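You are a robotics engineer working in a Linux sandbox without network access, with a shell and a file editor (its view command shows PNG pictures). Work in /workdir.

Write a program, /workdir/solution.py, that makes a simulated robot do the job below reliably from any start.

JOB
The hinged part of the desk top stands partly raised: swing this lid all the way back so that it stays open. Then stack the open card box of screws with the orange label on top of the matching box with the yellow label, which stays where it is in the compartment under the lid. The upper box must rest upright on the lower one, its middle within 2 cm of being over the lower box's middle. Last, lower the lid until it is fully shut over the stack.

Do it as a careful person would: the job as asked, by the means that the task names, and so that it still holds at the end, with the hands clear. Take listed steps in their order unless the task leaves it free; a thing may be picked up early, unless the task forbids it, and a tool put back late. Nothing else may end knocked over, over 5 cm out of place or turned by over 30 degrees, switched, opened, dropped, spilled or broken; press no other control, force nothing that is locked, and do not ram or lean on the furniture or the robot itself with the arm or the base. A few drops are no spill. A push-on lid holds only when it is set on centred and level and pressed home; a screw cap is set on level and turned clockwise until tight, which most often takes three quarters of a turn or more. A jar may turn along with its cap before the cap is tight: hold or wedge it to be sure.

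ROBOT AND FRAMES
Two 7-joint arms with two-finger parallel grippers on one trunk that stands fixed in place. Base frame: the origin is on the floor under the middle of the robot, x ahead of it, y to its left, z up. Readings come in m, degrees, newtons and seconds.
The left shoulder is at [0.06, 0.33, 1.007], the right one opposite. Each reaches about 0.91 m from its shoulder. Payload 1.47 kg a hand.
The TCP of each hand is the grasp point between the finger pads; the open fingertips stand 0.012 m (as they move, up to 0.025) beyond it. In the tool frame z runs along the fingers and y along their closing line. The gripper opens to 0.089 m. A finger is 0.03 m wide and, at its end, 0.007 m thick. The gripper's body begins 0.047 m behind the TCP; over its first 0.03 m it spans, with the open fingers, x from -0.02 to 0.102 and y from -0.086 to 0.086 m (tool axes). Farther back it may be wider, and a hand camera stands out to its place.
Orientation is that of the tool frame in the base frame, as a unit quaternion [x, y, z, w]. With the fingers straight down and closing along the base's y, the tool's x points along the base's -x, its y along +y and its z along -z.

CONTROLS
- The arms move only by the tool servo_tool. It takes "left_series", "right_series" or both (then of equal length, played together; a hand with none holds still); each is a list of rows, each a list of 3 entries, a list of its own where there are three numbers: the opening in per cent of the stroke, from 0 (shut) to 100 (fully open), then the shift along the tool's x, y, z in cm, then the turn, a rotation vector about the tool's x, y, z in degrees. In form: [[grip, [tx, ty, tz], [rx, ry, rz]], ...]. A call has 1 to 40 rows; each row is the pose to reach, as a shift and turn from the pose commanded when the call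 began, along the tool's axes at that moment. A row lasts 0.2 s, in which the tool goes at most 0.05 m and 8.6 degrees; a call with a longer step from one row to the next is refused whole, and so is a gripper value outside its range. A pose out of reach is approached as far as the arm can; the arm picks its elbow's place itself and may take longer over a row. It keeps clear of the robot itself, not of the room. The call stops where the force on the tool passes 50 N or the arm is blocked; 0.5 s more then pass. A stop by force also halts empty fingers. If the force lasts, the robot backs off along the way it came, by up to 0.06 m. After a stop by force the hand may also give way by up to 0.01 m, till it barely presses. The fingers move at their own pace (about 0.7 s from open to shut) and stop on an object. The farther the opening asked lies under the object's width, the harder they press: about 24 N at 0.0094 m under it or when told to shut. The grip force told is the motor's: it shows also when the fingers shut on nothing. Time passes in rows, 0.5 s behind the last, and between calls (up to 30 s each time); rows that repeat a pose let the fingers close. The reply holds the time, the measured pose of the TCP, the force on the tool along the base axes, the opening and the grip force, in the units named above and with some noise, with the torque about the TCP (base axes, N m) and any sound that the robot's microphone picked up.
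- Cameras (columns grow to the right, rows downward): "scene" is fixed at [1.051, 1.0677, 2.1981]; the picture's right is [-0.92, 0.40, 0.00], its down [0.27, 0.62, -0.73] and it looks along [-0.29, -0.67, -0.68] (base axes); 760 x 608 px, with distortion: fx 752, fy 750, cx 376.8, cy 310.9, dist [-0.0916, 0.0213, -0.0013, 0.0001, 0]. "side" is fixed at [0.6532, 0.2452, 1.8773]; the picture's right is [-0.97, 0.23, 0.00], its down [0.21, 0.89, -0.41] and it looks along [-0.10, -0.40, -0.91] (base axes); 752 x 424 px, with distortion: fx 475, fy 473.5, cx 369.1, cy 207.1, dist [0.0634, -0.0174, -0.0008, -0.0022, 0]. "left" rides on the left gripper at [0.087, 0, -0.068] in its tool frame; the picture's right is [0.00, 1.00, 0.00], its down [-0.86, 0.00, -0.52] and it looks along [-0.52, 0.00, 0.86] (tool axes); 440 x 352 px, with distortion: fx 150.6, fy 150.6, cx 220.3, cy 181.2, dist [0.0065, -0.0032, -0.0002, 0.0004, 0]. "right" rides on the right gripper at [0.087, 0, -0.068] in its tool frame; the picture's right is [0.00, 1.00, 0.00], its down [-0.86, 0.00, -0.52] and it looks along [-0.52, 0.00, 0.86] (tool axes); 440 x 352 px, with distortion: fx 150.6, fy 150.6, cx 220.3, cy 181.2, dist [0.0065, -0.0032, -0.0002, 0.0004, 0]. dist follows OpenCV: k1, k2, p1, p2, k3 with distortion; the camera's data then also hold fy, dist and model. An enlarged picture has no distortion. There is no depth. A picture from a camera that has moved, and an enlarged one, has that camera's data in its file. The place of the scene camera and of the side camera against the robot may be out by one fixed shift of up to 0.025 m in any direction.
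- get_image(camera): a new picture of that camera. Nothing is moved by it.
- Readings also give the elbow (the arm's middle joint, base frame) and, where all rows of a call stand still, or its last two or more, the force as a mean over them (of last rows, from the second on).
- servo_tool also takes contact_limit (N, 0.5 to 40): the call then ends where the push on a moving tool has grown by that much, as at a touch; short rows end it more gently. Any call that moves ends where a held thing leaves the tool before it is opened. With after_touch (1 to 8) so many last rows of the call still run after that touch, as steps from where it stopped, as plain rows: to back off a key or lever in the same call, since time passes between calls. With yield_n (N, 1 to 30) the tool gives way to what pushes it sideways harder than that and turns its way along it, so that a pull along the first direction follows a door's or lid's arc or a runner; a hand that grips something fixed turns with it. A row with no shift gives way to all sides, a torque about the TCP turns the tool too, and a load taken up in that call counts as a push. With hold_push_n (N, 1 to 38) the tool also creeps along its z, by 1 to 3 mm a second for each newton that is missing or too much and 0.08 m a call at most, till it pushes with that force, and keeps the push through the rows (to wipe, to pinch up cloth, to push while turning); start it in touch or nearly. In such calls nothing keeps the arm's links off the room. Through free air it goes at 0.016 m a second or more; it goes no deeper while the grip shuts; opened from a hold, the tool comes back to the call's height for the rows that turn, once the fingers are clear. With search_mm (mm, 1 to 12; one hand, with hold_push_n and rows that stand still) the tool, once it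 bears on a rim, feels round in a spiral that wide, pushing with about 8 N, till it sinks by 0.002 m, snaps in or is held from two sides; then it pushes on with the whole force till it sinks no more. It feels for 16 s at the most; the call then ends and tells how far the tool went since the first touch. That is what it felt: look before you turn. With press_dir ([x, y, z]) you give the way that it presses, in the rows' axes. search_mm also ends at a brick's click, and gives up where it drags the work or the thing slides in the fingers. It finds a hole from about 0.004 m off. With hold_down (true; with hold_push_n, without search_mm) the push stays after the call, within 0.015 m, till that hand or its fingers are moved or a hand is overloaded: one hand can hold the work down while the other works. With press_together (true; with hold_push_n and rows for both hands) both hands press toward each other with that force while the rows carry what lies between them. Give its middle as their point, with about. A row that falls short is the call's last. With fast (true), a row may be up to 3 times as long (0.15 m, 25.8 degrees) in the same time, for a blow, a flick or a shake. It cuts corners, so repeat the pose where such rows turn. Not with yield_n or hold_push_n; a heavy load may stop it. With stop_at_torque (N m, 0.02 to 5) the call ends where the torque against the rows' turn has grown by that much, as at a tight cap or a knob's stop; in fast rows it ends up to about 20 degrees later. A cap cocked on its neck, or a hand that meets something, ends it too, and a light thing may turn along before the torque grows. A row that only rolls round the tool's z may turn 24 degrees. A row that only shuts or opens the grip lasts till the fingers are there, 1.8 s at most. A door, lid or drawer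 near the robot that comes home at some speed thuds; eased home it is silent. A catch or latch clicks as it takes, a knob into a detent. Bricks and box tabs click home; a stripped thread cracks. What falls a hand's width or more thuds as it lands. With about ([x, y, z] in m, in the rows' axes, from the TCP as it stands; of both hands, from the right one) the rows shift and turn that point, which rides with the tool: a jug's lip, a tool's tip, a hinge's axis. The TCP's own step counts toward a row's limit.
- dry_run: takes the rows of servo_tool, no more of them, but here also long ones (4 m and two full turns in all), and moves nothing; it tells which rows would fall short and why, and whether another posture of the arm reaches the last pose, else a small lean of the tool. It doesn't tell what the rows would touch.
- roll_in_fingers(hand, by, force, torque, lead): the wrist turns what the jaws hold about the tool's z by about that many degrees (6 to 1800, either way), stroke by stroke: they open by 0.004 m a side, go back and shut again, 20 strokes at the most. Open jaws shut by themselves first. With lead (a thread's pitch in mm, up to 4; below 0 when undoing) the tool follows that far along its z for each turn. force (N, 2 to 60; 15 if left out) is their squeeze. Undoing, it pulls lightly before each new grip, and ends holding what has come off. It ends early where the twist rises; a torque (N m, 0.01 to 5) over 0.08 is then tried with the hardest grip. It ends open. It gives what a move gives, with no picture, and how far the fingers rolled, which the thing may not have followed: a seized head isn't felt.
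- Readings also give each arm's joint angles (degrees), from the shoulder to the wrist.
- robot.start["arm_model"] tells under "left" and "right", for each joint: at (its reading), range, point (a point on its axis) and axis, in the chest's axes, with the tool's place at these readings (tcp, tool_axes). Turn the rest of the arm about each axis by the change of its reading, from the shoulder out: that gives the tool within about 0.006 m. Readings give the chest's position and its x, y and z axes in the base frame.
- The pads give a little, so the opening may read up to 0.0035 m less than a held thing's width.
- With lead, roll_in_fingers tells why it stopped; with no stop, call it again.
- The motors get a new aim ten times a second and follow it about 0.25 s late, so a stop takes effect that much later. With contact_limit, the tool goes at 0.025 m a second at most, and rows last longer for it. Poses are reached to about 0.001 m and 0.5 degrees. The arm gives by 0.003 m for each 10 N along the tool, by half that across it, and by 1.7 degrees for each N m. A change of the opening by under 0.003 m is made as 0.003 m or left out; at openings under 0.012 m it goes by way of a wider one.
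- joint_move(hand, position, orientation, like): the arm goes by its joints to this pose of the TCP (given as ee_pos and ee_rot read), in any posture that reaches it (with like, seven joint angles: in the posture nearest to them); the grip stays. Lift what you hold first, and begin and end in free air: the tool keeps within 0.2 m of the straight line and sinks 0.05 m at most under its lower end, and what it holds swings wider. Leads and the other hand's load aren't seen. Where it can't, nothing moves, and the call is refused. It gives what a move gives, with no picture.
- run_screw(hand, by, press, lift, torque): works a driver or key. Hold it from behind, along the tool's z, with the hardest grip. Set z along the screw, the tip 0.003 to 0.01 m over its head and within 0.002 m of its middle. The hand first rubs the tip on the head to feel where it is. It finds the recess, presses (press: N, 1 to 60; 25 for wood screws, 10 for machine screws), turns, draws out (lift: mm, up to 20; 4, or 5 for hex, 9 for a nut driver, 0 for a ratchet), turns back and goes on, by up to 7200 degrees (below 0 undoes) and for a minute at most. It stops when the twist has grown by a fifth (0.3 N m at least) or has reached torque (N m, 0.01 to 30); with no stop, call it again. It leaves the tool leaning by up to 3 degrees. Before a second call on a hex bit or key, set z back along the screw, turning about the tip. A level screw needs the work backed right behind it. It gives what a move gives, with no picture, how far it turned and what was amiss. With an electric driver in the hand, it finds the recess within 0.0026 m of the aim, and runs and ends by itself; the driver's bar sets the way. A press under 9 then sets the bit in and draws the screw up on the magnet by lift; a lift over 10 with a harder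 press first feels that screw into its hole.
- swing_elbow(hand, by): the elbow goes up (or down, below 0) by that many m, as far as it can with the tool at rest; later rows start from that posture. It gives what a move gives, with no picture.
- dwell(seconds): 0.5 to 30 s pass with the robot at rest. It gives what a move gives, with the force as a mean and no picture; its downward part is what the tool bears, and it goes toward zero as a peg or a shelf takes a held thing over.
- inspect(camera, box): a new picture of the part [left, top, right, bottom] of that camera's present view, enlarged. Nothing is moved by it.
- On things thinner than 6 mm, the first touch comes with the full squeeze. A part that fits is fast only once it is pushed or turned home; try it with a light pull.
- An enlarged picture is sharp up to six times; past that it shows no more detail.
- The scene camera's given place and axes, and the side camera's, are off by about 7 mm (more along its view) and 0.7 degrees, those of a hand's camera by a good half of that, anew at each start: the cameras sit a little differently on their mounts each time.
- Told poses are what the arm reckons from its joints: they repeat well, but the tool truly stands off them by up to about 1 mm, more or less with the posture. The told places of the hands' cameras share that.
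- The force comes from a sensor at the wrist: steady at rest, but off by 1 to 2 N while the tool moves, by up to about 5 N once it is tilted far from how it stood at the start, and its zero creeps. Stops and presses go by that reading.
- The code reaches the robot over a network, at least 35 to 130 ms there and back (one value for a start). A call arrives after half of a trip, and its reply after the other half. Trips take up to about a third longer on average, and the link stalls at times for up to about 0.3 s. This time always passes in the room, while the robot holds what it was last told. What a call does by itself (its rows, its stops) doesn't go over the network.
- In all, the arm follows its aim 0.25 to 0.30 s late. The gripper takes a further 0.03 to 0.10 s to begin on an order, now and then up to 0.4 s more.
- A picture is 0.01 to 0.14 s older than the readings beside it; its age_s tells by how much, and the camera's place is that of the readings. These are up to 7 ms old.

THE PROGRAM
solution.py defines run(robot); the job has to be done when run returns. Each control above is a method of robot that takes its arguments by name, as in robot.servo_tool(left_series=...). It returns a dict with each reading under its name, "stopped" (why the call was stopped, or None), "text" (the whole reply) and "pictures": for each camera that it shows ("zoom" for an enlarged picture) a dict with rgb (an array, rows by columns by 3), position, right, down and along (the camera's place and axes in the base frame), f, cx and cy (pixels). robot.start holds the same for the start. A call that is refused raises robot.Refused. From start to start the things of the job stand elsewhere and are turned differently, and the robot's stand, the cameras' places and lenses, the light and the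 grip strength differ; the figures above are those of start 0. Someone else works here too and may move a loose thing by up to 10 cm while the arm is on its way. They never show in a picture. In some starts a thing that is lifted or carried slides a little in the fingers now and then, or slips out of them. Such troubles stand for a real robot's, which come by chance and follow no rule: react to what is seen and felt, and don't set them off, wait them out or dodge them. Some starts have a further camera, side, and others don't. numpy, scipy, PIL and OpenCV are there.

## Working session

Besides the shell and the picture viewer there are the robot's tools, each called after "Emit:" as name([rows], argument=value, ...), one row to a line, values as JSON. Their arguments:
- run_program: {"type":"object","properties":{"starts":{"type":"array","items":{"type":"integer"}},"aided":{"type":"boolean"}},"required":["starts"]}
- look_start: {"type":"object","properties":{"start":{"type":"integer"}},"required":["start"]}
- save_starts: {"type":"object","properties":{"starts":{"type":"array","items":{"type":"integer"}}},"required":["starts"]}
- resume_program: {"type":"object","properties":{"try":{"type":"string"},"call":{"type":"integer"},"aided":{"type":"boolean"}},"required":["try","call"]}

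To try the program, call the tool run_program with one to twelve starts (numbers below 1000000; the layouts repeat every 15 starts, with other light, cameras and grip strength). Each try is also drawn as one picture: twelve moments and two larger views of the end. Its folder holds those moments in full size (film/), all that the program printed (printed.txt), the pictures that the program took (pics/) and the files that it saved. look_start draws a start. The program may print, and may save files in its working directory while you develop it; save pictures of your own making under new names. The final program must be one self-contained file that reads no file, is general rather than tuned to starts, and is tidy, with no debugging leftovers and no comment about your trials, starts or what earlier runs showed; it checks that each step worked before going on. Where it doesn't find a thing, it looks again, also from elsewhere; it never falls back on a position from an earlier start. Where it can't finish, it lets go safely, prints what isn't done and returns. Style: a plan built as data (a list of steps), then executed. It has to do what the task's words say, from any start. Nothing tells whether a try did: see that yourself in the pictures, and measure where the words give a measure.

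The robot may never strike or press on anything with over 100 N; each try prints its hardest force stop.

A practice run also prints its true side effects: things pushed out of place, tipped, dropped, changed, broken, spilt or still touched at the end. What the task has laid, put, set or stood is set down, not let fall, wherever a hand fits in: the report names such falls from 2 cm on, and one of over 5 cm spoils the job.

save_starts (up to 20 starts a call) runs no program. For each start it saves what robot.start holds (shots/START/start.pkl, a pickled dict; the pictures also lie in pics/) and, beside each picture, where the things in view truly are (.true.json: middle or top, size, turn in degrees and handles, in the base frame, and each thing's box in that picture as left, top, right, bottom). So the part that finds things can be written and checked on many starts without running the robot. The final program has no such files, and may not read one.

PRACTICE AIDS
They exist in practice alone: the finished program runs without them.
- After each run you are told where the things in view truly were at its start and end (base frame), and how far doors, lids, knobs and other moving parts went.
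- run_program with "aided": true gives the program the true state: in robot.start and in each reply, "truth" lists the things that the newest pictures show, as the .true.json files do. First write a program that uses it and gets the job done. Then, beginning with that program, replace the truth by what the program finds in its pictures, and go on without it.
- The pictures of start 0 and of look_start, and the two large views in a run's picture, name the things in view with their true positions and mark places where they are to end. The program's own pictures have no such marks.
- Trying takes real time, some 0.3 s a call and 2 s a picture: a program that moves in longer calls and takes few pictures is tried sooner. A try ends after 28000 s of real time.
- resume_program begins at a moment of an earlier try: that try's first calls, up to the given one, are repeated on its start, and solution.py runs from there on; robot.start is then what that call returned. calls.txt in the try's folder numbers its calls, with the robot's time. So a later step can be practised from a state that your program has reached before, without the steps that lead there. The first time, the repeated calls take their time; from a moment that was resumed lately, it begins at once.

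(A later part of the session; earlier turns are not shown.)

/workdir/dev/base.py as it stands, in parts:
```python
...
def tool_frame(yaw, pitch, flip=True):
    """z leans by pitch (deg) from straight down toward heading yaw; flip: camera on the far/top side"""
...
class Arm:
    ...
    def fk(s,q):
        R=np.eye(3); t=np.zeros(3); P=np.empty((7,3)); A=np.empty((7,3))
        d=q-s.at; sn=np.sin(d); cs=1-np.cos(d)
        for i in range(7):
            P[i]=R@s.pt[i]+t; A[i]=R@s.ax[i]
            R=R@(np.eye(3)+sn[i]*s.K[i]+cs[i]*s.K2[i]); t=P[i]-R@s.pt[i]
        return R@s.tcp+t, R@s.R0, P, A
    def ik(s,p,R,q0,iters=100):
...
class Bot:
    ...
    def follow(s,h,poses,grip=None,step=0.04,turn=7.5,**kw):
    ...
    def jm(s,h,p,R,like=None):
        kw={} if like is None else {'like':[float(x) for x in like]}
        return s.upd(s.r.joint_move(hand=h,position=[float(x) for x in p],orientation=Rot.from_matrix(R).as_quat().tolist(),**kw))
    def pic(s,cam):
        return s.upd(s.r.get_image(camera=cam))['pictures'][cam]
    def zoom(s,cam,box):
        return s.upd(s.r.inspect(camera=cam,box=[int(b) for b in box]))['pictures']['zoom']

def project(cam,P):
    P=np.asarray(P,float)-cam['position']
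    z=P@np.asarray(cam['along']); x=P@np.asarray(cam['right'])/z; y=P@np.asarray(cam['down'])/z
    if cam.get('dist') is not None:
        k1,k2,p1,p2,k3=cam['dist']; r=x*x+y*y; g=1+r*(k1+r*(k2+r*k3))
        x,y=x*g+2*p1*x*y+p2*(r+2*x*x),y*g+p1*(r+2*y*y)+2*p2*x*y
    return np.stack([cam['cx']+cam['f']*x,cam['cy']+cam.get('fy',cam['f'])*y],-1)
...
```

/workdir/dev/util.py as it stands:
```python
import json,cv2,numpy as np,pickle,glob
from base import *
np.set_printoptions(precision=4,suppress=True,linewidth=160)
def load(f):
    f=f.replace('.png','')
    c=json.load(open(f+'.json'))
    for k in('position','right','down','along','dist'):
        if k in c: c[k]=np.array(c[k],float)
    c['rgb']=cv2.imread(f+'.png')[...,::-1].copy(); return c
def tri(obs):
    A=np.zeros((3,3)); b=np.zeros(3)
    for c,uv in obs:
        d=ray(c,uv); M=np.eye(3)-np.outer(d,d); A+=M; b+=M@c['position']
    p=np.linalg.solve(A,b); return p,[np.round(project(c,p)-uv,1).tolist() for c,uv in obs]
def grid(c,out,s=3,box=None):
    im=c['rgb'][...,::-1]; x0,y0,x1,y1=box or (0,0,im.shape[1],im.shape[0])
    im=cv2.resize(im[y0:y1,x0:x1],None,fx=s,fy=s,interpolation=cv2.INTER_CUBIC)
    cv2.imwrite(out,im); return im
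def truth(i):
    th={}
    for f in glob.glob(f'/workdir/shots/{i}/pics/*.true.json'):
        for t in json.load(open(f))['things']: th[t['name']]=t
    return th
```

View /tmp/a.png

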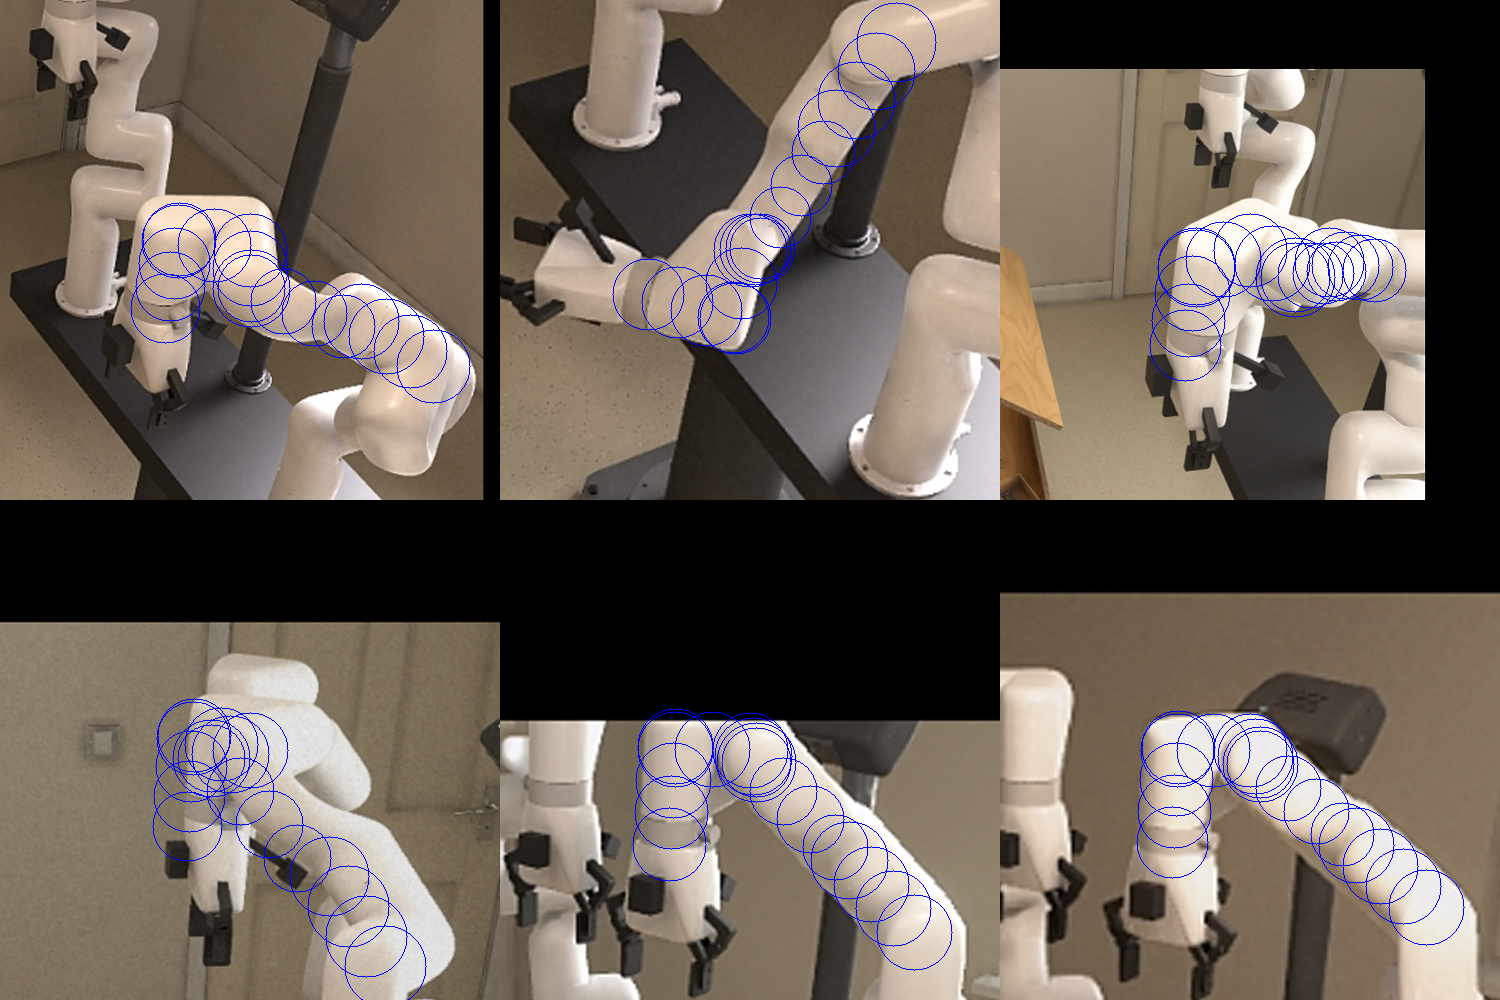

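```bash
cd /workdir && cat > dev/plan0.py <<'E'
from util import *
import time
def block(x,y,z,step=0.01):
    ax=[np.linspace(a,b,max(2,int(np.ceil((b-a)/step))+1)) for a,b in(x,y,z)]
    P=np.stack(np.meshgrid(*ax,indexing='ij'),-1); keep=np.ones(P.shape[:3],bool); keep[1:-1,1:-1,1:-1]=False
    return P[keep]
def hand_points(w):
    phi=np.arcsin((w/2-0.009)/0.055); zj=-0.091+0.055*np.cos(phi); yj=w/2+0.026
    el=phi+np.radians(27.5); E=np.array([0,0.035+0.055*np.sin(el),-0.091+0.055*np.cos(el)])
    side=[block((-.016,.016),(w/2,w/2+.008),(zj+.02,zj+.061)),block((-.008,.008),(w/2,w/2+.016),(zj+.02,zj+.05)),block((-.013,.013),(w/2,yj+.009),(zj-.008,zj+.02))]
    for a,b in((np.array([0,yj+.009,zj]),E),(E,np.array([0,.055,-.095]))):
        for x in(-.007,.007): side.append(np.linspace(a,b,5)+[x,0,0])
    side=np.vstack(side)
    body=[block((-a,a),(-b,b),(z,z+1e-4),0.015) for z,a,b in((-.047,.02,.056),(-.062,.023,.06),(-.08,.028,.061),(-.1,.032,.06),(-.12,.036,.057),(-.14,.038,.054))]
    return np.vstack([side,side*[1,-1,1],*body,block((-.054,-.03),(-.021,.021),(-.122,-.081),.015),block((.072,.108),(-.02,.02),(-.098,-.06),.015)])
SOL=np.array([[[-.528,.302,0],[.25,.32,.756]],[[-.528,-.32,0],[.25,-.302,.756]],[[-.512,.32,.70],[.25,2,.75]],[[-.535,-.31,.58],[-.51,.31,.645]],[[-.53,-.31,.5],[0,.31,.6]],[[-.29,.272,.6],[0,.31,.72]],[[-.18,.272,.6],[0,.31,.8]],[[-.06,-.31,.5],[.25,.31,1.0]]])
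def sdf(P,sol=SOL):
    c=sol.mean(1); h=(sol[:,1]-sol[:,0])/2
    d=np.abs(P[:,None]-c)-h
    return (np.linalg.norm(np.maximum(d,0),axis=2)+np.minimum(d.max(2),0)).min(1)
def balls(A,q):
    t,R,P,X=A.fk(q); z=R[:,2]; W=P[5]; j7=t-0.247*z; f=X[4]*np.sign(X[4]@(W-P[3]))
    caps=[(t-.15*z,j7,.042),(j7,W,.043),(W,W+.07*X[5],.043),(W+.07*X[5],W-.14*f+.02*X[5],.042),(W-.16*f,W-.3*f,.05)]
    return np.vstack([np.linspace(a,b,5) for a,b,r in caps]),np.repeat([c[2] for c in caps],5)
def reach(A,p,R):
    z=R[:,2]; d=A.pt[1]-(p-.247*z); a=d@z
    return 0.649-np.hypot(a,np.linalg.norm(d-a*z)-.076)
def seed(A,p,sg):
    d=p-A.pt[1]; return np.array([sg*np.arctan2(d[1],d[0]),.9,0,1.2,0,.6,0])
if __name__=='__main__':
  s0=pickle.load(open('/workdir/shots/0/start.pkl','rb'))
  HP=hand_points(0.082); HO=hand_points(0.089)
  for i in range(15):
    th=truth(i); lid=th['hinged desk lid']; O=np.array([lid['pivot'][0],lid['centre'][1],0]); up=th['box of hinge screws']; lo=th['box of wood screws']
    for hand,sg in(('left',-1),('right',1)):
      A=Arm(s0,hand); res=[]; t0=time.time()
      for tilt in range(0,50,5):
        for sh in(0,0.015,0.03):
          hz=.010+.018*np.cos(np.radians(tilt))+.015*np.sin(np.radians(tilt))
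          def pose(c,z,yaw): return np.array([c[0]-sh*np.cos(np.radians(yaw)),c[1]-sh*np.sin(np.radians(yaw)),z+hz]),tool_frame(yaw,tilt)
          p,R=pose(up['centre'],.75,0); r0=reach(A,p,R)
          if r0<0.003: continue
          for yaw in range(-100,100,5):
            p,R=pose(lo['centre'],.645,yaw); r1=reach(A,p,R)
            if r1<0.003: continue
            dy=abs((yaw-(lo['yaw']+90)+90)%180-90)
            cl=sdf(HP@R.T+p-O).min()
            B=block((-.056,.056),(-.036,.036),(.655,.69),.04)@Rot.from_euler('z',yaw,degrees=True).as_matrix().T+[*lo['centre'][:2],0]
            cb=sdf(B-O).min()
            sc=min(cl/.02,1)*2+min(cb/.02,1)+min(min(r0,r1)/.025,1)*1.5+min(dy/30,1)-sh*15-abs(tilt-20)/100
            res.append([sc,tilt,sh,yaw,dy,cl,cb,r0,r1,p,R])
      res.sort(key=lambda r:-r[0]); out=[]
      for r in res[:60]:
        q,ok=A.ik(r[-2],r[-1],seed(A,r[-2],sg))
        if not ok: continue
        C,rad=balls(A,q); ca=(sdf(C-O)-rad).min()
        out.append([r[0]+2*min(ca/.025,1),*r[1:9],ca,np.degrees(q).round()])
      out.sort(key=lambda r:-r[0])
      print(i,hand[0],' '.join('%.3f'%x if isinstance(x,float) else str(x) for x in out[0]) if out else None)
E
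cd dev && python3 plan0.py | sed 's/\. /  /g; s/  */ /g'
```

```text
0 l 6.709 45 0.030 25 75.000 0.024 0.020 0.179 0.024 0.094 [ 63 87 -48 54 5 36 82.]
0 r 7.300 40 0 90 40.000 0.040 0.020 0.028 0.026 0.134 [ -8 83 44 55 -5 45 -88.]
1 l 7.500 20 0 -90 51.000 0.058 0.055 0.221 0.030 0.078 [ 16 73 24 58 -6 43 -64.]
1 r 7.450 25 0 -75 36.000 0.058 0.055 0.034 0.031 0.098 [ 49 75 -35 58 12 61 104.]
2 l 7.350 5 0 -100 31.000 0.023 0.026 0.165 0.070 0.058 [ 19 61 16 76 -14 43 -63.]
2 r 6.350 45 0.030 80 31.000 0.024 0.026 0.017 0.159 0.107 [-28 73 50 105 -14 10 -76.]
3 l 7.500 20 0 -60 89.000 0.058 0.055 0.235 0.025 0.080 [ 29 74 11 55 -2 34 -28.]
3 r 7.500 20 0 -100 51.000 0.058 0.055 0.027 0.032 0.118 [ 42 73 -34 58 18 66 117.]
4 l 7.350 35 0 -45 89.000 0.035 0.055 0.224 0.026 0.026 [ 23 78 14 56 -1 14 -23.]
4 r None
5 l 7.352 20 0 40 60.000 0.020 0.017 0.227 0.070 0.088 [ 43 64 -26 77 7 35 67.]
5 r None
6 l 6.934 20 0 5 14.000 0.020 0.031 0.195 0.026 0.081 [ 39 74 -16 56 3 36 40.]
6 r 7.500 20 0 50 31.000 0.031 0.030 0.052 0.057 0.112 [ 14 66 13 72 -2 26 -31.]
7 l 7.500 20 0 -100 89.000 0.058 0.055 0.320 0.079 0.079 [ 11 63 27 80 -7 35 -71.]
7 r 6.454 45 0.030 -60 49.000 0.021 0.051 0.019 0.080 0.026 [ 77 77 -50 80 9 52 106.]
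8 l 7.500 20 0 -45 32.000 0.058 0.055 0.349 0.146 0.083 [ 25 51 7 101 -1 8 -16.]
8 r 7.500 20 0 -45 32.000 0.058 0.055 0.057 0.106 0.122 [ 60 59 -30 89 10 35 81.]
9 l 7.500 20 0 -100 32.000 0.027 0.027 0.207 0.041 0.066 [ 20 71 25 64 -7 41 -68.]
9 r 7.450 25 0 -100 32.000 0.026 0.027 0.036 0.063 0.054 [ 53 68 -38 74 18 63 120.]
10 l 6.850 40 0.030 -20 46.000 0.038 0.055 0.292 0.025 0.028 [30 80 -8 55 1 6 11.]
10 r 6.940 45 0.015 -10 56.000 0.046 0.055 0.024 0.024 0.094 [ 45 87 -40 54 5 15 56.]
11 l 7.500 20 0 40 31.000 0.022 0.020 0.172 0.072 0.090 [ 56 65 -28 77 9 39 77.]
11 r None
12 l 7.383 15 0 -100 28.000 0.022 0.021 0.255 0.125 0.052 [ 12 54 23 95 -9 29 -66.]
12 r 6.896 45 0 75 33.000 0.020 0.018 0.021 0.216 0.102 [-28 69 47 119 -20 -5 -64.]
13 l 7.500 20 0 -100 88.000 0.058 0.055 0.305 0.075 0.079 [ 12 64 27 79 -7 35 -71.]
13 r 7.500 20 0 -100 88.000 0.058 0.055 0.039 0.059 0.108 [ 54 68 -36 72 21 63 122.]
14 l 7.125 35 0.015 -45 30.000 0.057 0.055 0.336 0.026 0.031 [ 35 78 6 55 -0 12 -11.]
14 r 7.400 30 0 -85 70.000 0.057 0.055 0.029 0.032 0.080 [ 42 76 -39 59 11 62 106.]
```

```bash
cd /workdir && cat > /tmp/t.py <<'E'
import sys; sys.path.insert(0,'/workdir/dev')
from util import *
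s=pickle.load(open('/workdir/shots/0/start.pkl','rb'))
A=Arm(s,'right')
def lp(px,y,al,u_,v_):
    a=np.radians(al); u=np.array([-np.cos(a),0,np.sin(a)]); v=np.array([np.sin(a),0,np.cos(a)])
    return np.array([px,y,0.731])+u_*u+v_*v
def track(q,poses):
    out=[]; p,R=A.fk(q)[:2]; m6=999
    for p1,R1 in poses:
        rv=Rot.from_matrix(R.T@R1).as_rotvec(); mx=0
        n=int(max(np.linalg.norm(p1-p)/.02,np.linalg.norm(rv)/.06))+1
        for k in range(1,n+1):
            q1,ok=A.ik(p+(p1-p)*k/n,R@Rot.from_rotvec(rv*k/n).as_matrix(),q); mx=max(mx,np.abs(q1-q).max()); q=q1
            if not ok: out.append('FAIL %s'%np.degrees(q).round()); return out
        p,R=p1,R1; out.append('%s %d'%(np.degrees(q).round().astype(int),np.degrees(mx)))
    return out
for flip in(True,False):
 for px in(0.953,1.103):
  for y,hd in((-0.15,-15),(-0.2,-20),(-0.40,25)):
    R=tool_frame(hd,90,flip)
    def hook(al): return lp(px,y,al,.5345,-.1346)+[0.005,0,-.016],R
    pre=(hook(38)[0]+[-.06,0,-.02],R)
    q0=np.radians([40,0,0,140,-110,90,0]) if hd<0 else np.radians([-40,0,0,140,110,90,0])
    q,ok=A.ik(*pre,q0,300)
    print(flip,px,y,hd,ok,np.degrees(q).round(),*track(q,[hook(50),hook(62),hook(72),hook(82)]))
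E
python3 /tmp/t.py | sed 's/\. /  /g; s/  */ /g'
```

```text
True 0.953 -0.15 -15 True [ 54 3 14 160 -97 89 163.] [ 43 -10 2 149 -114 70 143] 2 [ 39 -9 -4 133 -116 58 132] 2 [ 36 0 -8 115 -115 48 125] 3 [ 32 14 -11 93 -109 38 116] 4
True 0.953 -0.2 -20 True [ 52 -0 12 165 -96 88 164.] [ 41 -14 -1 152 -113 71 143] 3 [ 37 -11 -7 136 -116 59 131] 3 [ 35 -2 -11 118 -114 50 124] 3 [ 31 12 -14 95 -108 40 117] 4
True 0.953 -0.4 25 True [ -49 -5 -8 171 98 87 -166.] [ -38 -18 5 156 116 70 -142] 3 [ -35 -14 10 139 117 59 -131] 3 [ -33 -4 14 120 115 50 -124] 3 [ -30 10 17 97 108 40 -117] 4
True 1.103 -0.15 -15 True [ 40 14 3 143 -121 79 161.] [ 33 11 -3 124 -125 59 145] 2 [ 29 16 -5 104 -121 46 132] 3 [ 24 27 -6 80 -111 37 119] 5 [ 16 53 1 37 -90 32 89] 13
True 1.103 -0.2 -20 True [ 38 12 1 146 -120 79 162.] [ 31 9 -5 126 -124 60 145] 2 [ 27 14 -7 106 -120 48 132] 3 [ 23 26 -8 82 -110 38 119] 5 [ 15 49 -2 42 -91 33 93] 11
True 1.103 -0.4 25 True [ -34 10 3 150 122 79 -163.] [ -28 7 8 128 125 60 -146] 2 [ -25 13 10 108 120 48 -133] 3 [ -20 24 10 84 110 39 -120] 5 [-12 46 5 47 90 34 -95] 10
False 0.953 -0.15 -15 True [ 54 3 14 160 -97 89 -17.] [ 43 -10 2 149 -114 70 -37] 2 [ 39 -9 -4 133 -116 58 -48] 2 [ 36 0 -8 115 -115 48 -55] 3 [ 31 14 -11 93 -109 38 -64] 4
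False 0.953 -0.2 -20 True [ 52 -0 12 165 -96 88 -16.] [ 41 -14 -1 152 -113 71 -37] 3 [ 37 -11 -6 136 -116 59 -49] 3 [ 34 -2 -10 118 -114 50 -56] 3 [ 31 12 -13 95 -108 40 -64] 4
False 0.953 -0.4 25 True [-49 -5 -8 171 98 87 14.] [-37 -18 5 156 116 70 38] 3 [-34 -14 10 139 117 59 49] 3 [-33 -4 14 120 115 50 56] 3 [-29 10 17 97 108 40 63] 4
False 1.103 -0.15 -15 True [ 41 14 1 143 -121 79 -19.] [ 34 11 -4 124 -125 59 -35] 2 [ 30 16 -6 104 -121 46 -47] 3 [ 25 27 -7 80 -111 36 -61] 5 [ 16 53 0 37 -89 31 -91] 13
False 1.103 -0.2 -20 True [ 39 13 -1 146 -120 79 -18.] [ 32 9 -6 126 -124 60 -35] 2 [ 28 14 -9 106 -119 47 -47] 3 [ 24 26 -9 82 -110 38 -61] 5 [ 15 49 -3 42 -90 33 -87] 11
False 1.103 -0.4 25 True [-36 10 4 150 122 78 17.] [-30 7 9 128 125 60 34] 2 [-26 13 11 108 119 48 47] 3 [-22 24 12 84 109 38 60] 5 [-13 46 6 47 90 33 85] 10
```

```bash
cd /workdir && cat > dev/e3.py <<'E'
def block(x,y,z,step=0.01):
    ax=[np.linspace(a,b,max(2,int(np.ceil((b-a)/step))+1)) for a,b in(x,y,z)]
    P=np.stack(np.meshgrid(*ax,indexing='ij'),-1); keep=np.ones(P.shape[:3],bool); keep[1:-1,1:-1,1:-1]=False
    return P[keep]
E
sed -n '/^def hand_points/,/^if __name__/p' dev/plan0.py | grep -v '^if __name__' >> dev/e3.py
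cat >> dev/e3.py <<'E'
def log(b,tag,h='right'):
    s=b.st; print(tag,s['time'],(s['stopped'] or '')[:75],'p',s[h+'_ee_pos'],'F',s[h+'_wrist_force'],'w',s[h+'_gripper_width'],s[h+'_gripper_force'],'q',np.round(s[h+'_joint angles']).astype(int).tolist(),[l[:150] for l in s['text'].split('\n') if not l.startswith(('left','right','chest','time','stop'))])
TR={}
def note(b):
    for t in b.st.get('truth',[]): TR[t['name']]=t
def shot(b,cam,tag,target=None,half=0.12):
    c=b.pic(cam); note(b); save(tag+'_full',c,b)
    if target is not None:
        u,v=project(c,target); r=c['f']*half/((np.array(target)-c['position'])@c['along'])
        c=b.zoom(cam,[max(0,u-1.25*r),max(0,v-r),min(440,u+1.25*r),min(352,v+r)]); note(b); save(tag+'_zoom',c,b)
def save(tag,c,b):
    import pickle
    pickle.dump(dict(cam=c,truth=dict(TR),st={k:v for k,v in b.st.items() if k not in('pictures','truth')}),open(tag+'.pkl','wb'))
def lp(O,y,al,u_,v_):
    a=np.radians(al); u=np.array([-np.cos(a),0,np.sin(a)]); v=np.array([np.sin(a),0,np.cos(a)])
    return np.array([O[0],y,0.731])+u_*u+v_*v
def plan(A,O,up,lo):
    HP=hand_points(0.082); res=[]
    y0=(up['yaw']+90+90)%180-90
    for tilt in range(10,50,5):
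        for sh in(0,0.015,0.03):
          hz=.010+.018*np.cos(np.radians(tilt))+.015*np.sin(np.radians(tilt))
          def pose(c,z,yaw): return np.array([c[0]-sh*np.cos(np.radians(yaw)),c[1]-sh*np.sin(np.radians(yaw)),z+hz]),tool_frame(yaw,tilt)
          pk=pose(up['centre'],.75,y0); r0=reach(A,*pk)
          for yaw in range(-100,100,5):
            p,R=pose(lo['centre'],.645,yaw); r1=reach(A,p,R)
            if min(r1,r0)<0.003: continue
            dy=abs((yaw-(lo['yaw']+90)+90)%180-90)
            cl=sdf(HP@R.T+p-O).min()
            B=block((-.056,.056),(-.036,.036),(.655,.69),.04)@Rot.from_euler('z',yaw,degrees=True).as_matrix().T+[*lo['centre'][:2],0]
            cb=sdf(B-O).min()
            sc=min(cl/.02,1)*2+min(cb/.02,1)+min(min(r0,r1)/.02,1)*1.5+min(dy/30,1)-sh*15-abs(tilt-15)/100-abs(yaw+20)/300
            res.append([sc,tilt,sh,yaw,dy,cl,cb,r0,r1,pk,p,R])
    res.sort(key=lambda r:-r[0]); out=[]
    for r in res[:40]:
        q,ok=A.ik(r[-2],r[-1],seed(A,r[-2],-1))
        if not ok: continue
        C,rad=balls(A,q); ca=(sdf(C-O)-rad).min()
        out.append([r[0]+2*min(ca/.025,1),ca,*r[1:]])
    r=max(out,key=lambda r:r[0]); print('plan',np.round(r[:10],3).tolist())
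    return r[2],r[3],r[4],r[-3]
def run(robot):
    b=Bot(robot); note(b)
    lid=TR['hinged desk lid']; O=np.array([lid['pivot'][0],lid['centre'][1],0]); y=-0.18; Z=np.array([0,0,1.]); X=np.array([1.,0,0])
    b.jm('left',[0.42,0.36,1.22],tool_frame(0,20),like=[0,-20,0,90,0,90,0]); log(b,'ljm','left')
    R=tool_frame(-18,90,False)
    def hook(al): return lp(O,y,al,.5345,-.1346)+[0.005,0,-.016],R
    b.follow('right',[([O[0]-.62,y,1.17],tool_frame(-18,45,False))],grip=0); log(b,'stage'); shot(b,'right','lid_stage')
    b.follow('right',[(hook(38)[0]+[-.065,0,-.02],R)]); log(b,'pre'); shot(b,'right','lid_pre')
    b.follow('right',[(hook(38)[0]+[0,0,-.02],R)],contact_limit=8); log(b,'in')
    for a0,a1 in((37,48),(48,60),(60,75)):
        b.follow('right',[hook(a) for a in np.arange(a0,a1+.1,1.5)]); log(b,'arc')
    b.follow('right',[hook(a) for a in np.arange(75,84.1,.25)],contact_limit=18); log(b,'end')
    p,_=b.pose('right')
    b.follow('right',[(p+[-.012,0,-.015],R),(p+[-.08,0,-.03],R),([O[0]-.55,y,1.1],tool_frame(-18,60,False))]); log(b,'out'); shot(b,'right','lid_open'); shot(b,'scene','lid_open_scene')
    print('LID',TR['hinged desk lid']['now'])
    b.follow('right',[([O[0]-.58,-.36,1.1],tool_frame(20,20,False))]); log(b,'park'); shot(b,'right','park')
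    b.follow('left',[(O+[-.45,.42,1.0],tool_frame(0,25))]); log(b,'survey','left'); shot(b,'left','bench')
    up=TR['box of hinge screws']; shot(b,'left','bench2',np.array(up['centre'])+[0,0,.022])
    b.follow('left',[(O+[-.44,.18,.90],tool_frame(-25,25))]); log(b,'survey2','left'); shot(b,'left','comp')
    lo=TR['box of wood screws']; shot(b,'left','comp2',np.array(lo['centre'])+[0,0,.022])
    A=Arm(robot.start,'left')
    for k in range(3):
        up=TR['box of hinge screws']; lo=TR['box of wood screws']
        tilt,sh,yaw,(pk,Rk)=plan(A,O,up,lo)
        b.follow('left',[(pk+.065*Z,Rk)]); log(b,'hover','left'); shot(b,'left',f'hover{k}',np.array(up['centre'])+[0,0,.022],.09)
        if np.linalg.norm(np.subtract(TR['box of hinge screws']['centre'],up['centre']))>0.003: print('MOVED at hover',TR['box of hinge screws']); continue
        b.follow('left',[(pk,Rk)],contact_limit=6); log(b,'down','left'); shot(b,'left',f'down{k}')
        if np.linalg.norm(np.subtract(TR['box of hinge screws']['centre'],up['centre']))>0.003:
            print('MOVED at down',TR['box of hinge screws']); b.follow('left',[(pk+.065*Z,Rk)]); continue
        break
    for w in(0.072,0.068,0.064):
        b.follow('left',[(pk,Rk)]*3,grip=w/0.0888*100); log(b,'grip%.3f'%w,'left')
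    shot(b,'left','grip')
    b.follow('left',[(pk+.03*Z,Rk)]*4,step=.01); log(b,'lift','left'); shot(b,'left','lift')
    up=TR['box of hinge screws']; print(up)
    Rl=tool_frame(yaw,tilt); off=Rl@Rk.T@(pk-np.array(up['centre'])+.03*Z)
    lo=TR['box of wood screws']; goal=np.array([*lo['centre'][:2],.6675])+off
    b.follow('left',[([*goal[:2],pk[2]+.03],Rl)],step=.02,turn=4); log(b,'carry','left'); shot(b,'left','carry'); shot(b,'right','watch_carry')
    b.follow('left',[(goal+.025*Z,Rl)],step=.015); log(b,'low','left'); shot(b,'left','low'); shot(b,'right','watch_low',np.array(lo['centre'])+[0,0,.04])
    print(TR['box of hinge screws'],TR['box of wood screws'])
    b.follow('left',[(goal-.01*Z,Rl)],step=.002,contact_limit=3); log(b,'touch','left'); print('dz',b.pose('left')[0][2]-goal[2]); shot(b,'left','touch')
    p,_=b.pose('left')
    b.follow('left',[(p,Rl)]*3,grip=0.082/0.0888*100); log(b,'open','left')
    b.follow('left',[(p+.15*Z,Rl)],step=.02); log(b,'up','left'); shot(b,'left','stack',np.array(lo['centre'])+[0,0,.06]); shot(b,'right','watch_stack',np.array(lo['centre'])+[0,0,.04])
    print(TR['box of hinge screws'],TR['box of wood screws'])
    b.follow('left',[(p+.25*Z,Rl),([O[0]-.5,max(.36,O[1]+.55),1.05],tool_frame(0,25))],grip=100); log(b,'away','left')
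    def over(al,gap=0):
        Rr=tool_frame(-18,np.interp(al,[30,80],[70,82]),False)
        return lp(O,y,al,.549-.03*.242+gap*.97,-.131+.03*.97+gap*.242)-Rr@[.016,0,.025],Rr
    p,Rr=over(80,.025)
    b.follow('right',[([O[0]-.5,y,1.22],Rr),(p-.07*X,Rr)]); log(b,'behind')
    b.follow('right',[(p,Rr)],contact_limit=8); log(b,'above'); shot(b,'right','above')
    for a0,a1 in((80,65),(65,50),(50,32)):
        b.follow('right',[over(a) for a in np.arange(a0,a1-.1,-1.5)],step=.015); log(b,'pull')
    p,Rr=b.pose('right'); Rp=tool_frame(-10,25,False)
    def top(al,gap=0): return lp(O,y,al,.475,.021+gap)-Rp@[.016,0,.025],Rp
    b.follow('right',[(p+[-.02,0,.03],Rr),(top(32)[0]+[-.10,0,.05],Rp)]); log(b,'rise'); shot(b,'right','half'); print('LID',TR['hinged desk lid']['now'])
    b.follow('right',[(top(32)[0]+[0,0,.05],Rp)]+[top(a) for a in np.arange(34,3.9,-1.5)],step=.015); log(b,'press')
    b.follow('right',[top(a) for a in np.arange(4,-2,-.2)],contact_limit=15); log(b,'shut'); print('dz',b.pose('right')[0][2]-top(0)[0][2])
    p,Rr=b.pose('right')
    b.follow('right',[(p+.05*Z,Rr),(p+[-.12,0,.3],Rr)]); log(b,'clear'); shot(b,'right','shut'); shot(b,'scene','shut_scene'); shot(b,'left','shut_left'); print('LID',TR['hinged desk lid']['now'])
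E
cat dev/base.py dev/e3.py > solution.py
```

```text
(no output)
```

Emit:
run_program(starts=[8], aided=true)

```text
start 8: the program ran to its end; ended at 102 s after 64 calls; force stops 0; side effects: none; picture: runs/004_start8/film.png
truly, at the start (base frame, m): hinged desk lid middle [0.713, -0.13, 0.916], turned to 38.0 degrees (shut 0.0, open 80.0); box of hinge screws middle [0.503, 0.232, 0.772], turned -90.0 degrees; box of wood screws middle [0.601, -0.016, 0.622], turned -167.0 degrees
truly, at the end (base frame, m): hinged desk lid middle [0.65, -0.13, 0.729], turned to -0.0 degrees (shut 0.0, open 80.0); box of hinge screws middle [0.601, -0.017, 0.667], turned -110.0 degrees; box of wood screws middle [0.601, -0.016, 0.622], turned -167.0 degrees; pencil middle [0.57, 0.505, 0.754], turned 3.0 degrees; cross screwdriver middle [0.58, 0.59, 0.765], turned -10.0 degrees; steel dish middle [0.73, 0.45, 0.77], turned -90.0 degrees; sanding block middle [0.74, 0.28, 0.765], turned -85.0 degrees
truly, parts that move: hinged desk lid turns from 0 (shut) to 80 (open) degrees: 38 at the start, -0 to 80 on the way, -0 at the end; lid stay tube turns from -5 (shut) to 60 (open) degrees: 14.8 at the start, -0.1 to 14.8 on the way, -0.1 at the end; lid stay rod slides from -5 (shut) to 160 (open) mm: 119.4 at the start, -0.1 to 119.4 on the way, -0.1 at the end
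], 'yaw': -90.0, 'tilt': 0, 'foot_top_z': [0.78, 0.825]}
carry 52.4  p [0.6004, -0.0159, 0.81] F [-0.1, -0.2, -0.6] w 0.0709 20.2 q [8, 39, 29, 99, -36, 36, 37] []
low 55.6  p [0.5995, -0.0175, 0.701] F [-0.1, -0.3, -0.6] w 0.0709 20.8 q [14, 51, 22, 96, -44, 26, 44] []
{'name': 'box of hinge screws', 'centre': [0.6, -0.017, 0.693], 'size': [0.072, 0.112, 0.045], 'yaw': -110.0, 'tilt': 0, 'foot_top_z': [0.67, 0.715]} {'name': 'box of wood screws', 'centre': [0.601, -0.016, 0.622], 'size': [0.072, 0.112, 0.045], 'yaw': -167.0, 'tilt': 0, 'foot_top_z': [0.6, 0.645]}
touch 59.7 stopped in row 16 (left hand): the force on the tool changed by as much as  p [0.6005, -0.0169, 0.6757] F [-0.2, -0.5, 0.4] w 0.0709 20.8 q [15, 55, 20, 94, -45, 24, 45] []
dz -6.895054974098702e-05
open 61.1  p [0.5997, -0.0165, 0.676] F [-0.4, -0.3, 0.3] w 0.0824 0.2 q [14, 55, 20, 94, -45, 24, 45] []
up 63.5  p [0.6006, -0.0172, 0.8254] F [-0.1, -0.8, -0.1] w 0.0824 0.1 q [8, 37, 30, 99, -34, 37, 36] []
{'name': 'box of hinge screws', 'centre': [0.601, -0.017, 0.667], 'size': [0.072, 0.112, 0.045], 'yaw': -110.0, 'tilt': 0, 'foot_top_z': [0.645, 0.69]} {'name': 'box of wood screws', 'centre': [0.601, -0.016, 0.622], 'size': [0.072, 0.112, 0.045], 'yaw': -167.0, 'tilt': 0, 'foot_top_z': [0.6, 0.645]}
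away 67.5  p [0.4523, 0.4188, 1.0528] F [-0.3, -0.9, 0.1] w 0.0889 0.0 q [-22, -34, 5, 142, 13, 48, -24] []
behind 71.5  p [0.6682, -0.1727, 1.2915] F [0.9, 0.8, 0.4] w 0.0 18.2 q [17, -3, 7, 101, -87, 42, -87] []
above 75.1  p [0.7393, -0.1733, 1.2905] F [0.8, 0.9, 0.7] w 0.0 18.3 q [16, 10, 6, 86, -86, 39, -90] []
pull 78.2  p [0.6108, -0.1741, 1.2073] F [0.6, 0.1, 9.2] w 0.0 17.9 q [19, -12, 8, 120, -93, 43, -74] []
pull 81.0  p [0.5021, -0.1738, 1.1069] F [-11.0, -3.2, 15.0] w 0.0 17.8 q [22, -26, 13, 144, -88, 47, -67] []
pull 84.3  p [0.4125, -0.1746, 0.9497] F [-30.4, -6.0, 14.6] w 0.0 17.3 q [29, -24, 21, 162, -88, 52, -45] []
rise 86.3  p [0.4742, -0.1802, 1.0776] F [0.1, 0.0, 0.2] w 0.0 17.7 q [45, -25, -16, 129, -27, 57, -129] []
LID 32.0
press 93.0  p [0.4864, -0.1813, 0.8149] F [-0.1, 0.0, 0.1] w 0.0 17.7 q [38, 6, -21, 146, -56, 12, -99] ['heard: thud']
shut 99.2 stopped in row 28 (right hand): the force on the tool changed by as much as p [0.4806, -0.1805, 0.7783] F [-0.6, -0.2, 1.1] w 0.0 17.8 q [44, 13, -27, 144, -66, 6, -87] []
dz -0.003119586863767454
clear 101.8  p [0.3605, -0.181, 1.0783] F [-0.1, -0.1, 0.3] w 0.0 18.1 q [50, -44, -8, 141, -27, 69, -120] []
LID -0.0
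```

```bash
cd /workdir; cat runs/*_start8/printed.txt | cut -c1-260 | sed 's/, /,/g'
```

```text
ljm 3.2  p [0.42,0.361,1.2194] F [-0.6,-0.7,0.3] w 0.0889 0.1 q [-17,-33,6,111,8,82,-11] []
stage 5.2  p [0.3323,-0.1803,1.1705] F [-0.5,0.4,0.7] w 0.0 17.7 q [44,-50,8,137,-36,77,-108] []
pre 7.4  p [0.3895,-0.1809,0.9172] F [1.3,1.0,1.0] w 0.0 17.6 q [9,2,58,164,-96,90,-16] []
in 10.7  p [0.4543,-0.1797,0.9187] F [1.2,1.1,0.5] w 0.0 18.0 q [3,8,50,158,-110,90,-18] []
arc 12.9  p [0.4971,-0.18,1.0175] F [-0.6,0.2,-7.3] w 0.0 18.3 q [0,-15,43,153,-110,65,-31] []
arc 15.4  p [0.5747,-0.1806,1.1083] F [0.6,2.2,-7.7] w 0.0 17.9 q [-4,-14,35,137,-112,54,-43] []
arc 18.2  p [0.6896,-0.1806,1.1966] F [-1.0,-1.7,-7.5] w 0.0 18.3 q [-7,2,31,111,-114,48,-58] []
end 26.0 stopped in row 36 (right hand): the force on the tool changed by as much as p [0.7596,-0.176,1.2216] F [3.2,1.1,-3.2] w 0.0 17.8 q [-5,16,30,93,-113,46,-69] []
out 29.0  p [0.4018,-0.18,1.0993] F [0.5,1.0,0.1] w 0.0 18.5 q [22,-48,20,153,-49,46,-96] []
LID 80.0
park 31.6  p [0.3724,-0.3599,1.1004] F [-0.1,0.2,0.2] w 0.0 17.6 q [50,-64,-33,137,-32,81,-173] []
survey 33.7  p [0.503,0.2892,0.9998] F [0.1,-0.4,0.3] w 0.0889 0.1 q [-14,-24,19,142,10,35,-1] []
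survey2 36.1  p [0.5121,0.0506,0.8993] F [0.0,-0.3,0.5] w 0.0889 0.1 q [-6,6,38,133,-19,19,22] []
plan [7.5,0.116,15.0,0.0,-20.0,57.0,0.058,0.055,0.331,0.131]
hover 38.9  p [0.5046,0.232,0.8462] F [0.2,-0.6,0.3] w 0.0889 0.1 q [-16,1,28,144,-10,21,21] []
down 42.4  p [0.5024,0.2328,0.7815] F [-0.5,-0.3,0.3] w 0.0889 0.1 q [-13,13,22,143,-35,13,42] []
grip0.072 43.7  p [0.5029,0.2318,0.7806] F [-0.5,-0.4,0.2] w 0.072 0.6 q [-14,13,23,143,-35,12,41] []
grip0.068 44.9  p [0.503,0.2315,0.7814] F [-0.2,-0.2,-0.1] w 0.0713 11.3 q [-14,13,22,143,-35,12,42] []
grip0.064 46.2  p [0.5031,0.2322,0.7815] F [0.0,-0.6,-0.1] w 0.0709 20.4 q [-13,13,22,143,-35,12,41] []
lift 48.1  p [0.5031,0.2325,0.8116] F [-0.5,-0.4,-0.8] w 0.0709 20.2 q [-18,7,29,144,-22,16,31] []
{'name': 'box of hinge screws','centre': [0.504,0.233,0.803],'size': [0.072,0.112,0.045],'yaw': -90.0,'tilt': 0,'foot_top_z': [0.78,0.825]}
carry 52.4  p [0.6004,-0.0159,0.81] F [-0.1,-0.2,-0.6] w 0.0709 20.2 q [8,39,29,99,-36,36,37] []
low 55.6  p [0.5995,-0.0175,0.701] F [-0.1,-0.3,-0.6] w 0.0709 20.8 q [14,51,22,96,-44,26,44] []
{'name': 'box of hinge screws','centre': [0.6,-0.017,0.693],'size': [0.072,0.112,0.045],'yaw': -110.0,'tilt': 0,'foot_top_z': [0.67,0.715]} {'name': 'box of wood screws','centre': [0.601,-0.016,0.622],'size': [0.072,0.112,0.045],'yaw': -167.0,
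touch 59.7 stopped in row 16 (left hand): the force on the tool changed by as much as  p [0.6005,-0.0169,0.6757] F [-0.2,-0.5,0.4] w 0.0709 20.8 q [15,55,20,94,-45,24,45] []
dz -6.895054974098702e-05
open 61.1  p [0.5997,-0.0165,0.676] F [-0.4,-0.3,0.3] w 0.0824 0.2 q [14,55,20,94,-45,24,45] []
up 63.5  p [0.6006,-0.0172,0.8254] F [-0.1,-0.8,-0.1] w 0.0824 0.1 q [8,37,30,99,-34,37,36] []
{'name': 'box of hinge screws','centre': [0.601,-0.017,0.667],'size': [0.072,0.112,0.045],'yaw': -110.0,'tilt': 0,'foot_top_z': [0.645,0.69]} {'name': 'box of wood screws','centre': [0.601,-0.016,0.622],'size': [0.072,0.112,0.045],'yaw': -167.
away 67.5  p [0.4523,0.4188,1.0528] F [-0.3,-0.9,0.1] w 0.0889 0.0 q [-22,-34,5,142,13,48,-24] []
behind 71.5  p [0.6682,-0.1727,1.2915] F [0.9,0.8,0.4] w 0.0 18.2 q [17,-3,7,101,-87,42,-87] []
above 75.1  p [0.7393,-0.1733,1.2905] F [0.8,0.9,0.7] w 0.0 18.3 q [16,10,6,86,-86,39,-90] []
pull 78.2  p [0.6108,-0.1741,1.2073] F [0.6,0.1,9.2] w 0.0 17.9 q [19,-12,8,120,-93,43,-74] []
pull 81.0  p [0.5021,-0.1738,1.1069] F [-11.0,-3.2,15.0] w 0.0 17.8 q [22,-26,13,144,-88,47,-67] []
pull 84.3  p [0.4125,-0.1746,0.9497] F [-30.4,-6.0,14.6] w 0.0 17.3 q [29,-24,21,162,-88,52,-45] []
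rise 86.3  p [0.4742,-0.1802,1.0776] F [0.1,0.0,0.2] w 0.0 17.7 q [45,-25,-16,129,-27,57,-129] []
LID 32.0
press 93.0  p [0.4864,-0.1813,0.8149] F [-0.1,0.0,0.1] w 0.0 17.7 q [38,6,-21,146,-56,12,-99] ['heard: thud']
shut 99.2 stopped in row 28 (right hand): the force on the tool changed by as much as p [0.4806,-0.1805,0.7783] F [-0.6,-0.2,1.1] w 0.0 17.8 q [44,13,-27,144,-66,6,-87] []
dz -0.003119586863767454
clear 101.8  p [0.3605,-0.181,1.0783] F [-0.1,-0.1,0.3] w 0.0 18.1 q [50,-44,-8,141,-27,69,-120] []
LID -0.0
```

```bash
cd /workdir; grep -n "" runs/004_start8/calls.txt | sed -n '52,64p'; sed -n '1,/^def run/p' dev/e3.py | grep -v '^def run' > dev/common.py; cat > dev/e4.py <<'E'
def run(robot):
    b=Bot(robot); b.grip['right']=0; b.pic('scene'); note(b)
    lid=TR['hinged desk lid']; O=np.array([lid['pivot'][0],lid['centre'][1],0]); y=-0.18; Z=np.array([0,0,1.]); X=np.array([1.,0,0])
    Rp=tool_frame(-10,25,False)
    def top(al,gap=0): return lp(O,y,al,.475,.021+gap)-Rp@[.016,0,.025],Rp
    b.follow('right',[(top(32)[0]+[0,0,.05],Rp),top(33)])
    for a in range(30,0,-2):
        b.follow('right',[top(a+1),top(a)],step=.004); F=b.st['right_wrist_force']; heard=[l for l in b.st['text'].split('\n') if 'heard' in l]
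        out=[]
        for k in range(3 if a<20 else 1):
            b.pic('right'); note(b); out.append(TR['hinged desk lid']['now'])
            if out[-1]>a-1.2: break
        print(a,F,heard,out)
        if out[-1]<0.5: break
    b.zoom('scene',[300,400,460,528]); b.follow('right',[(b.pose('right')[0]+[-.15,-.1,.0],tool_frame(30,10,False))]); b.pic('right'); b.zoom('right',[220,100,440,276])
E
cat dev/base.py dev/common.py dev/e4.py > solution.py
```

```text
52:52 75.1 s servo_tool
53:53 75.2 s get_image
54:54 78.2 s servo_tool
55:55 81.0 s servo_tool
56:56 84.3 s servo_tool
57:57 86.3 s servo_tool
58:58 86.4 s get_image
59:59 93.0 s servo_tool
60:60 99.2 s servo_tool
61:61 101.8 s servo_tool
62:62 101.9 s get_image
63:63 102.0 s get_image
64:64 102.2 s get_image
```

Emit:
resume_program(try="004_start8", call=58, aided=true)

```text
start 8: the program ran to its end; ended at 116 s after 36 calls; force stops 0; side effects: none; picture: runs/005_start8/film.png
truly, at the start (base frame, m): hinged desk lid middle [0.713, -0.13, 0.916], turned to 38.0 degrees (shut 0.0, open 80.0); box of hinge screws middle [0.503, 0.232, 0.772], turned -90.0 degrees; box of wood screws middle [0.601, -0.016, 0.622], turned -167.0 degrees
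truly, at the end (base frame, m): hinged desk lid middle [0.65, -0.13, 0.729], turned to -0.0 degrees (shut 0.0, open 80.0); box of hinge screws middle [0.601, -0.017, 0.667], turned -110.0 degrees; box of wood screws middle [0.601, -0.016, 0.622], turned -167.0 degrees; pencil middle [0.57, 0.505, 0.754], turned 3.0 degrees; hinge middle [0.588, -0.199, 0.603], turned -90.0 degrees; cross screwdriver middle [0.58, 0.59, 0.765], turned -10.0 degrees; hinge middle [0.572, -0.134, 0.603], turned -82.0 degrees; notebook middle [0.65, -0.3, 0.606], turned -86.0 degrees; steel dish middle [0.73, 0.45, 0.77], turned -90.0 degrees; sanding block middle [0.74, 0.28, 0.765], turned -85.0 degrees
truly, parts that move: hinged desk lid turns from 0 (shut) to 80 (open) degrees: 38 at the start, -0 to 80 on the way, -0 at the end; lid stay tube turns from -5 (shut) to 60 (open) degrees: 14.8 at the start, 14.8 to 14.8 on the way, 14.8 at the end; lid stay rod slides from -5 (shut) to 160 (open) mm: 119.4 at the start, 119.4 to 119.4 on the way, 119.4 at the end
30 [0.8, -0.5, 1.4] [] [30.3]
28 [1.0, 0.0, 2.2] [] [28.4]
26 [0.6, 0.0, 1.0] [] [26.3]
24 [1.2, 0.0, 1.1] [] [24.5]
22 [0.4, 0.3, 1.0] [] [22.3]
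20 [0.3, 0.7, 1.6] [] [20.4]
18 [0.5, 0.1, 1.1] [] [18.4]
16 [0.0, 0.0, 0.3] [] [16.4]
14 [0.0, -0.1, 0.6] [] [14.4]
12 [0.2, 0.1, 0.7] [] [12.3]
10 [-0.1, 0.1, 0.5] [] [10.4]
8 [0.1, -0.1, 0.3] [] [6.8, 6.1, 5.5]
6 [0.0, 0.1, 0.5] ['heard: thud'] [-0.0, -0.0, -0.0]
```

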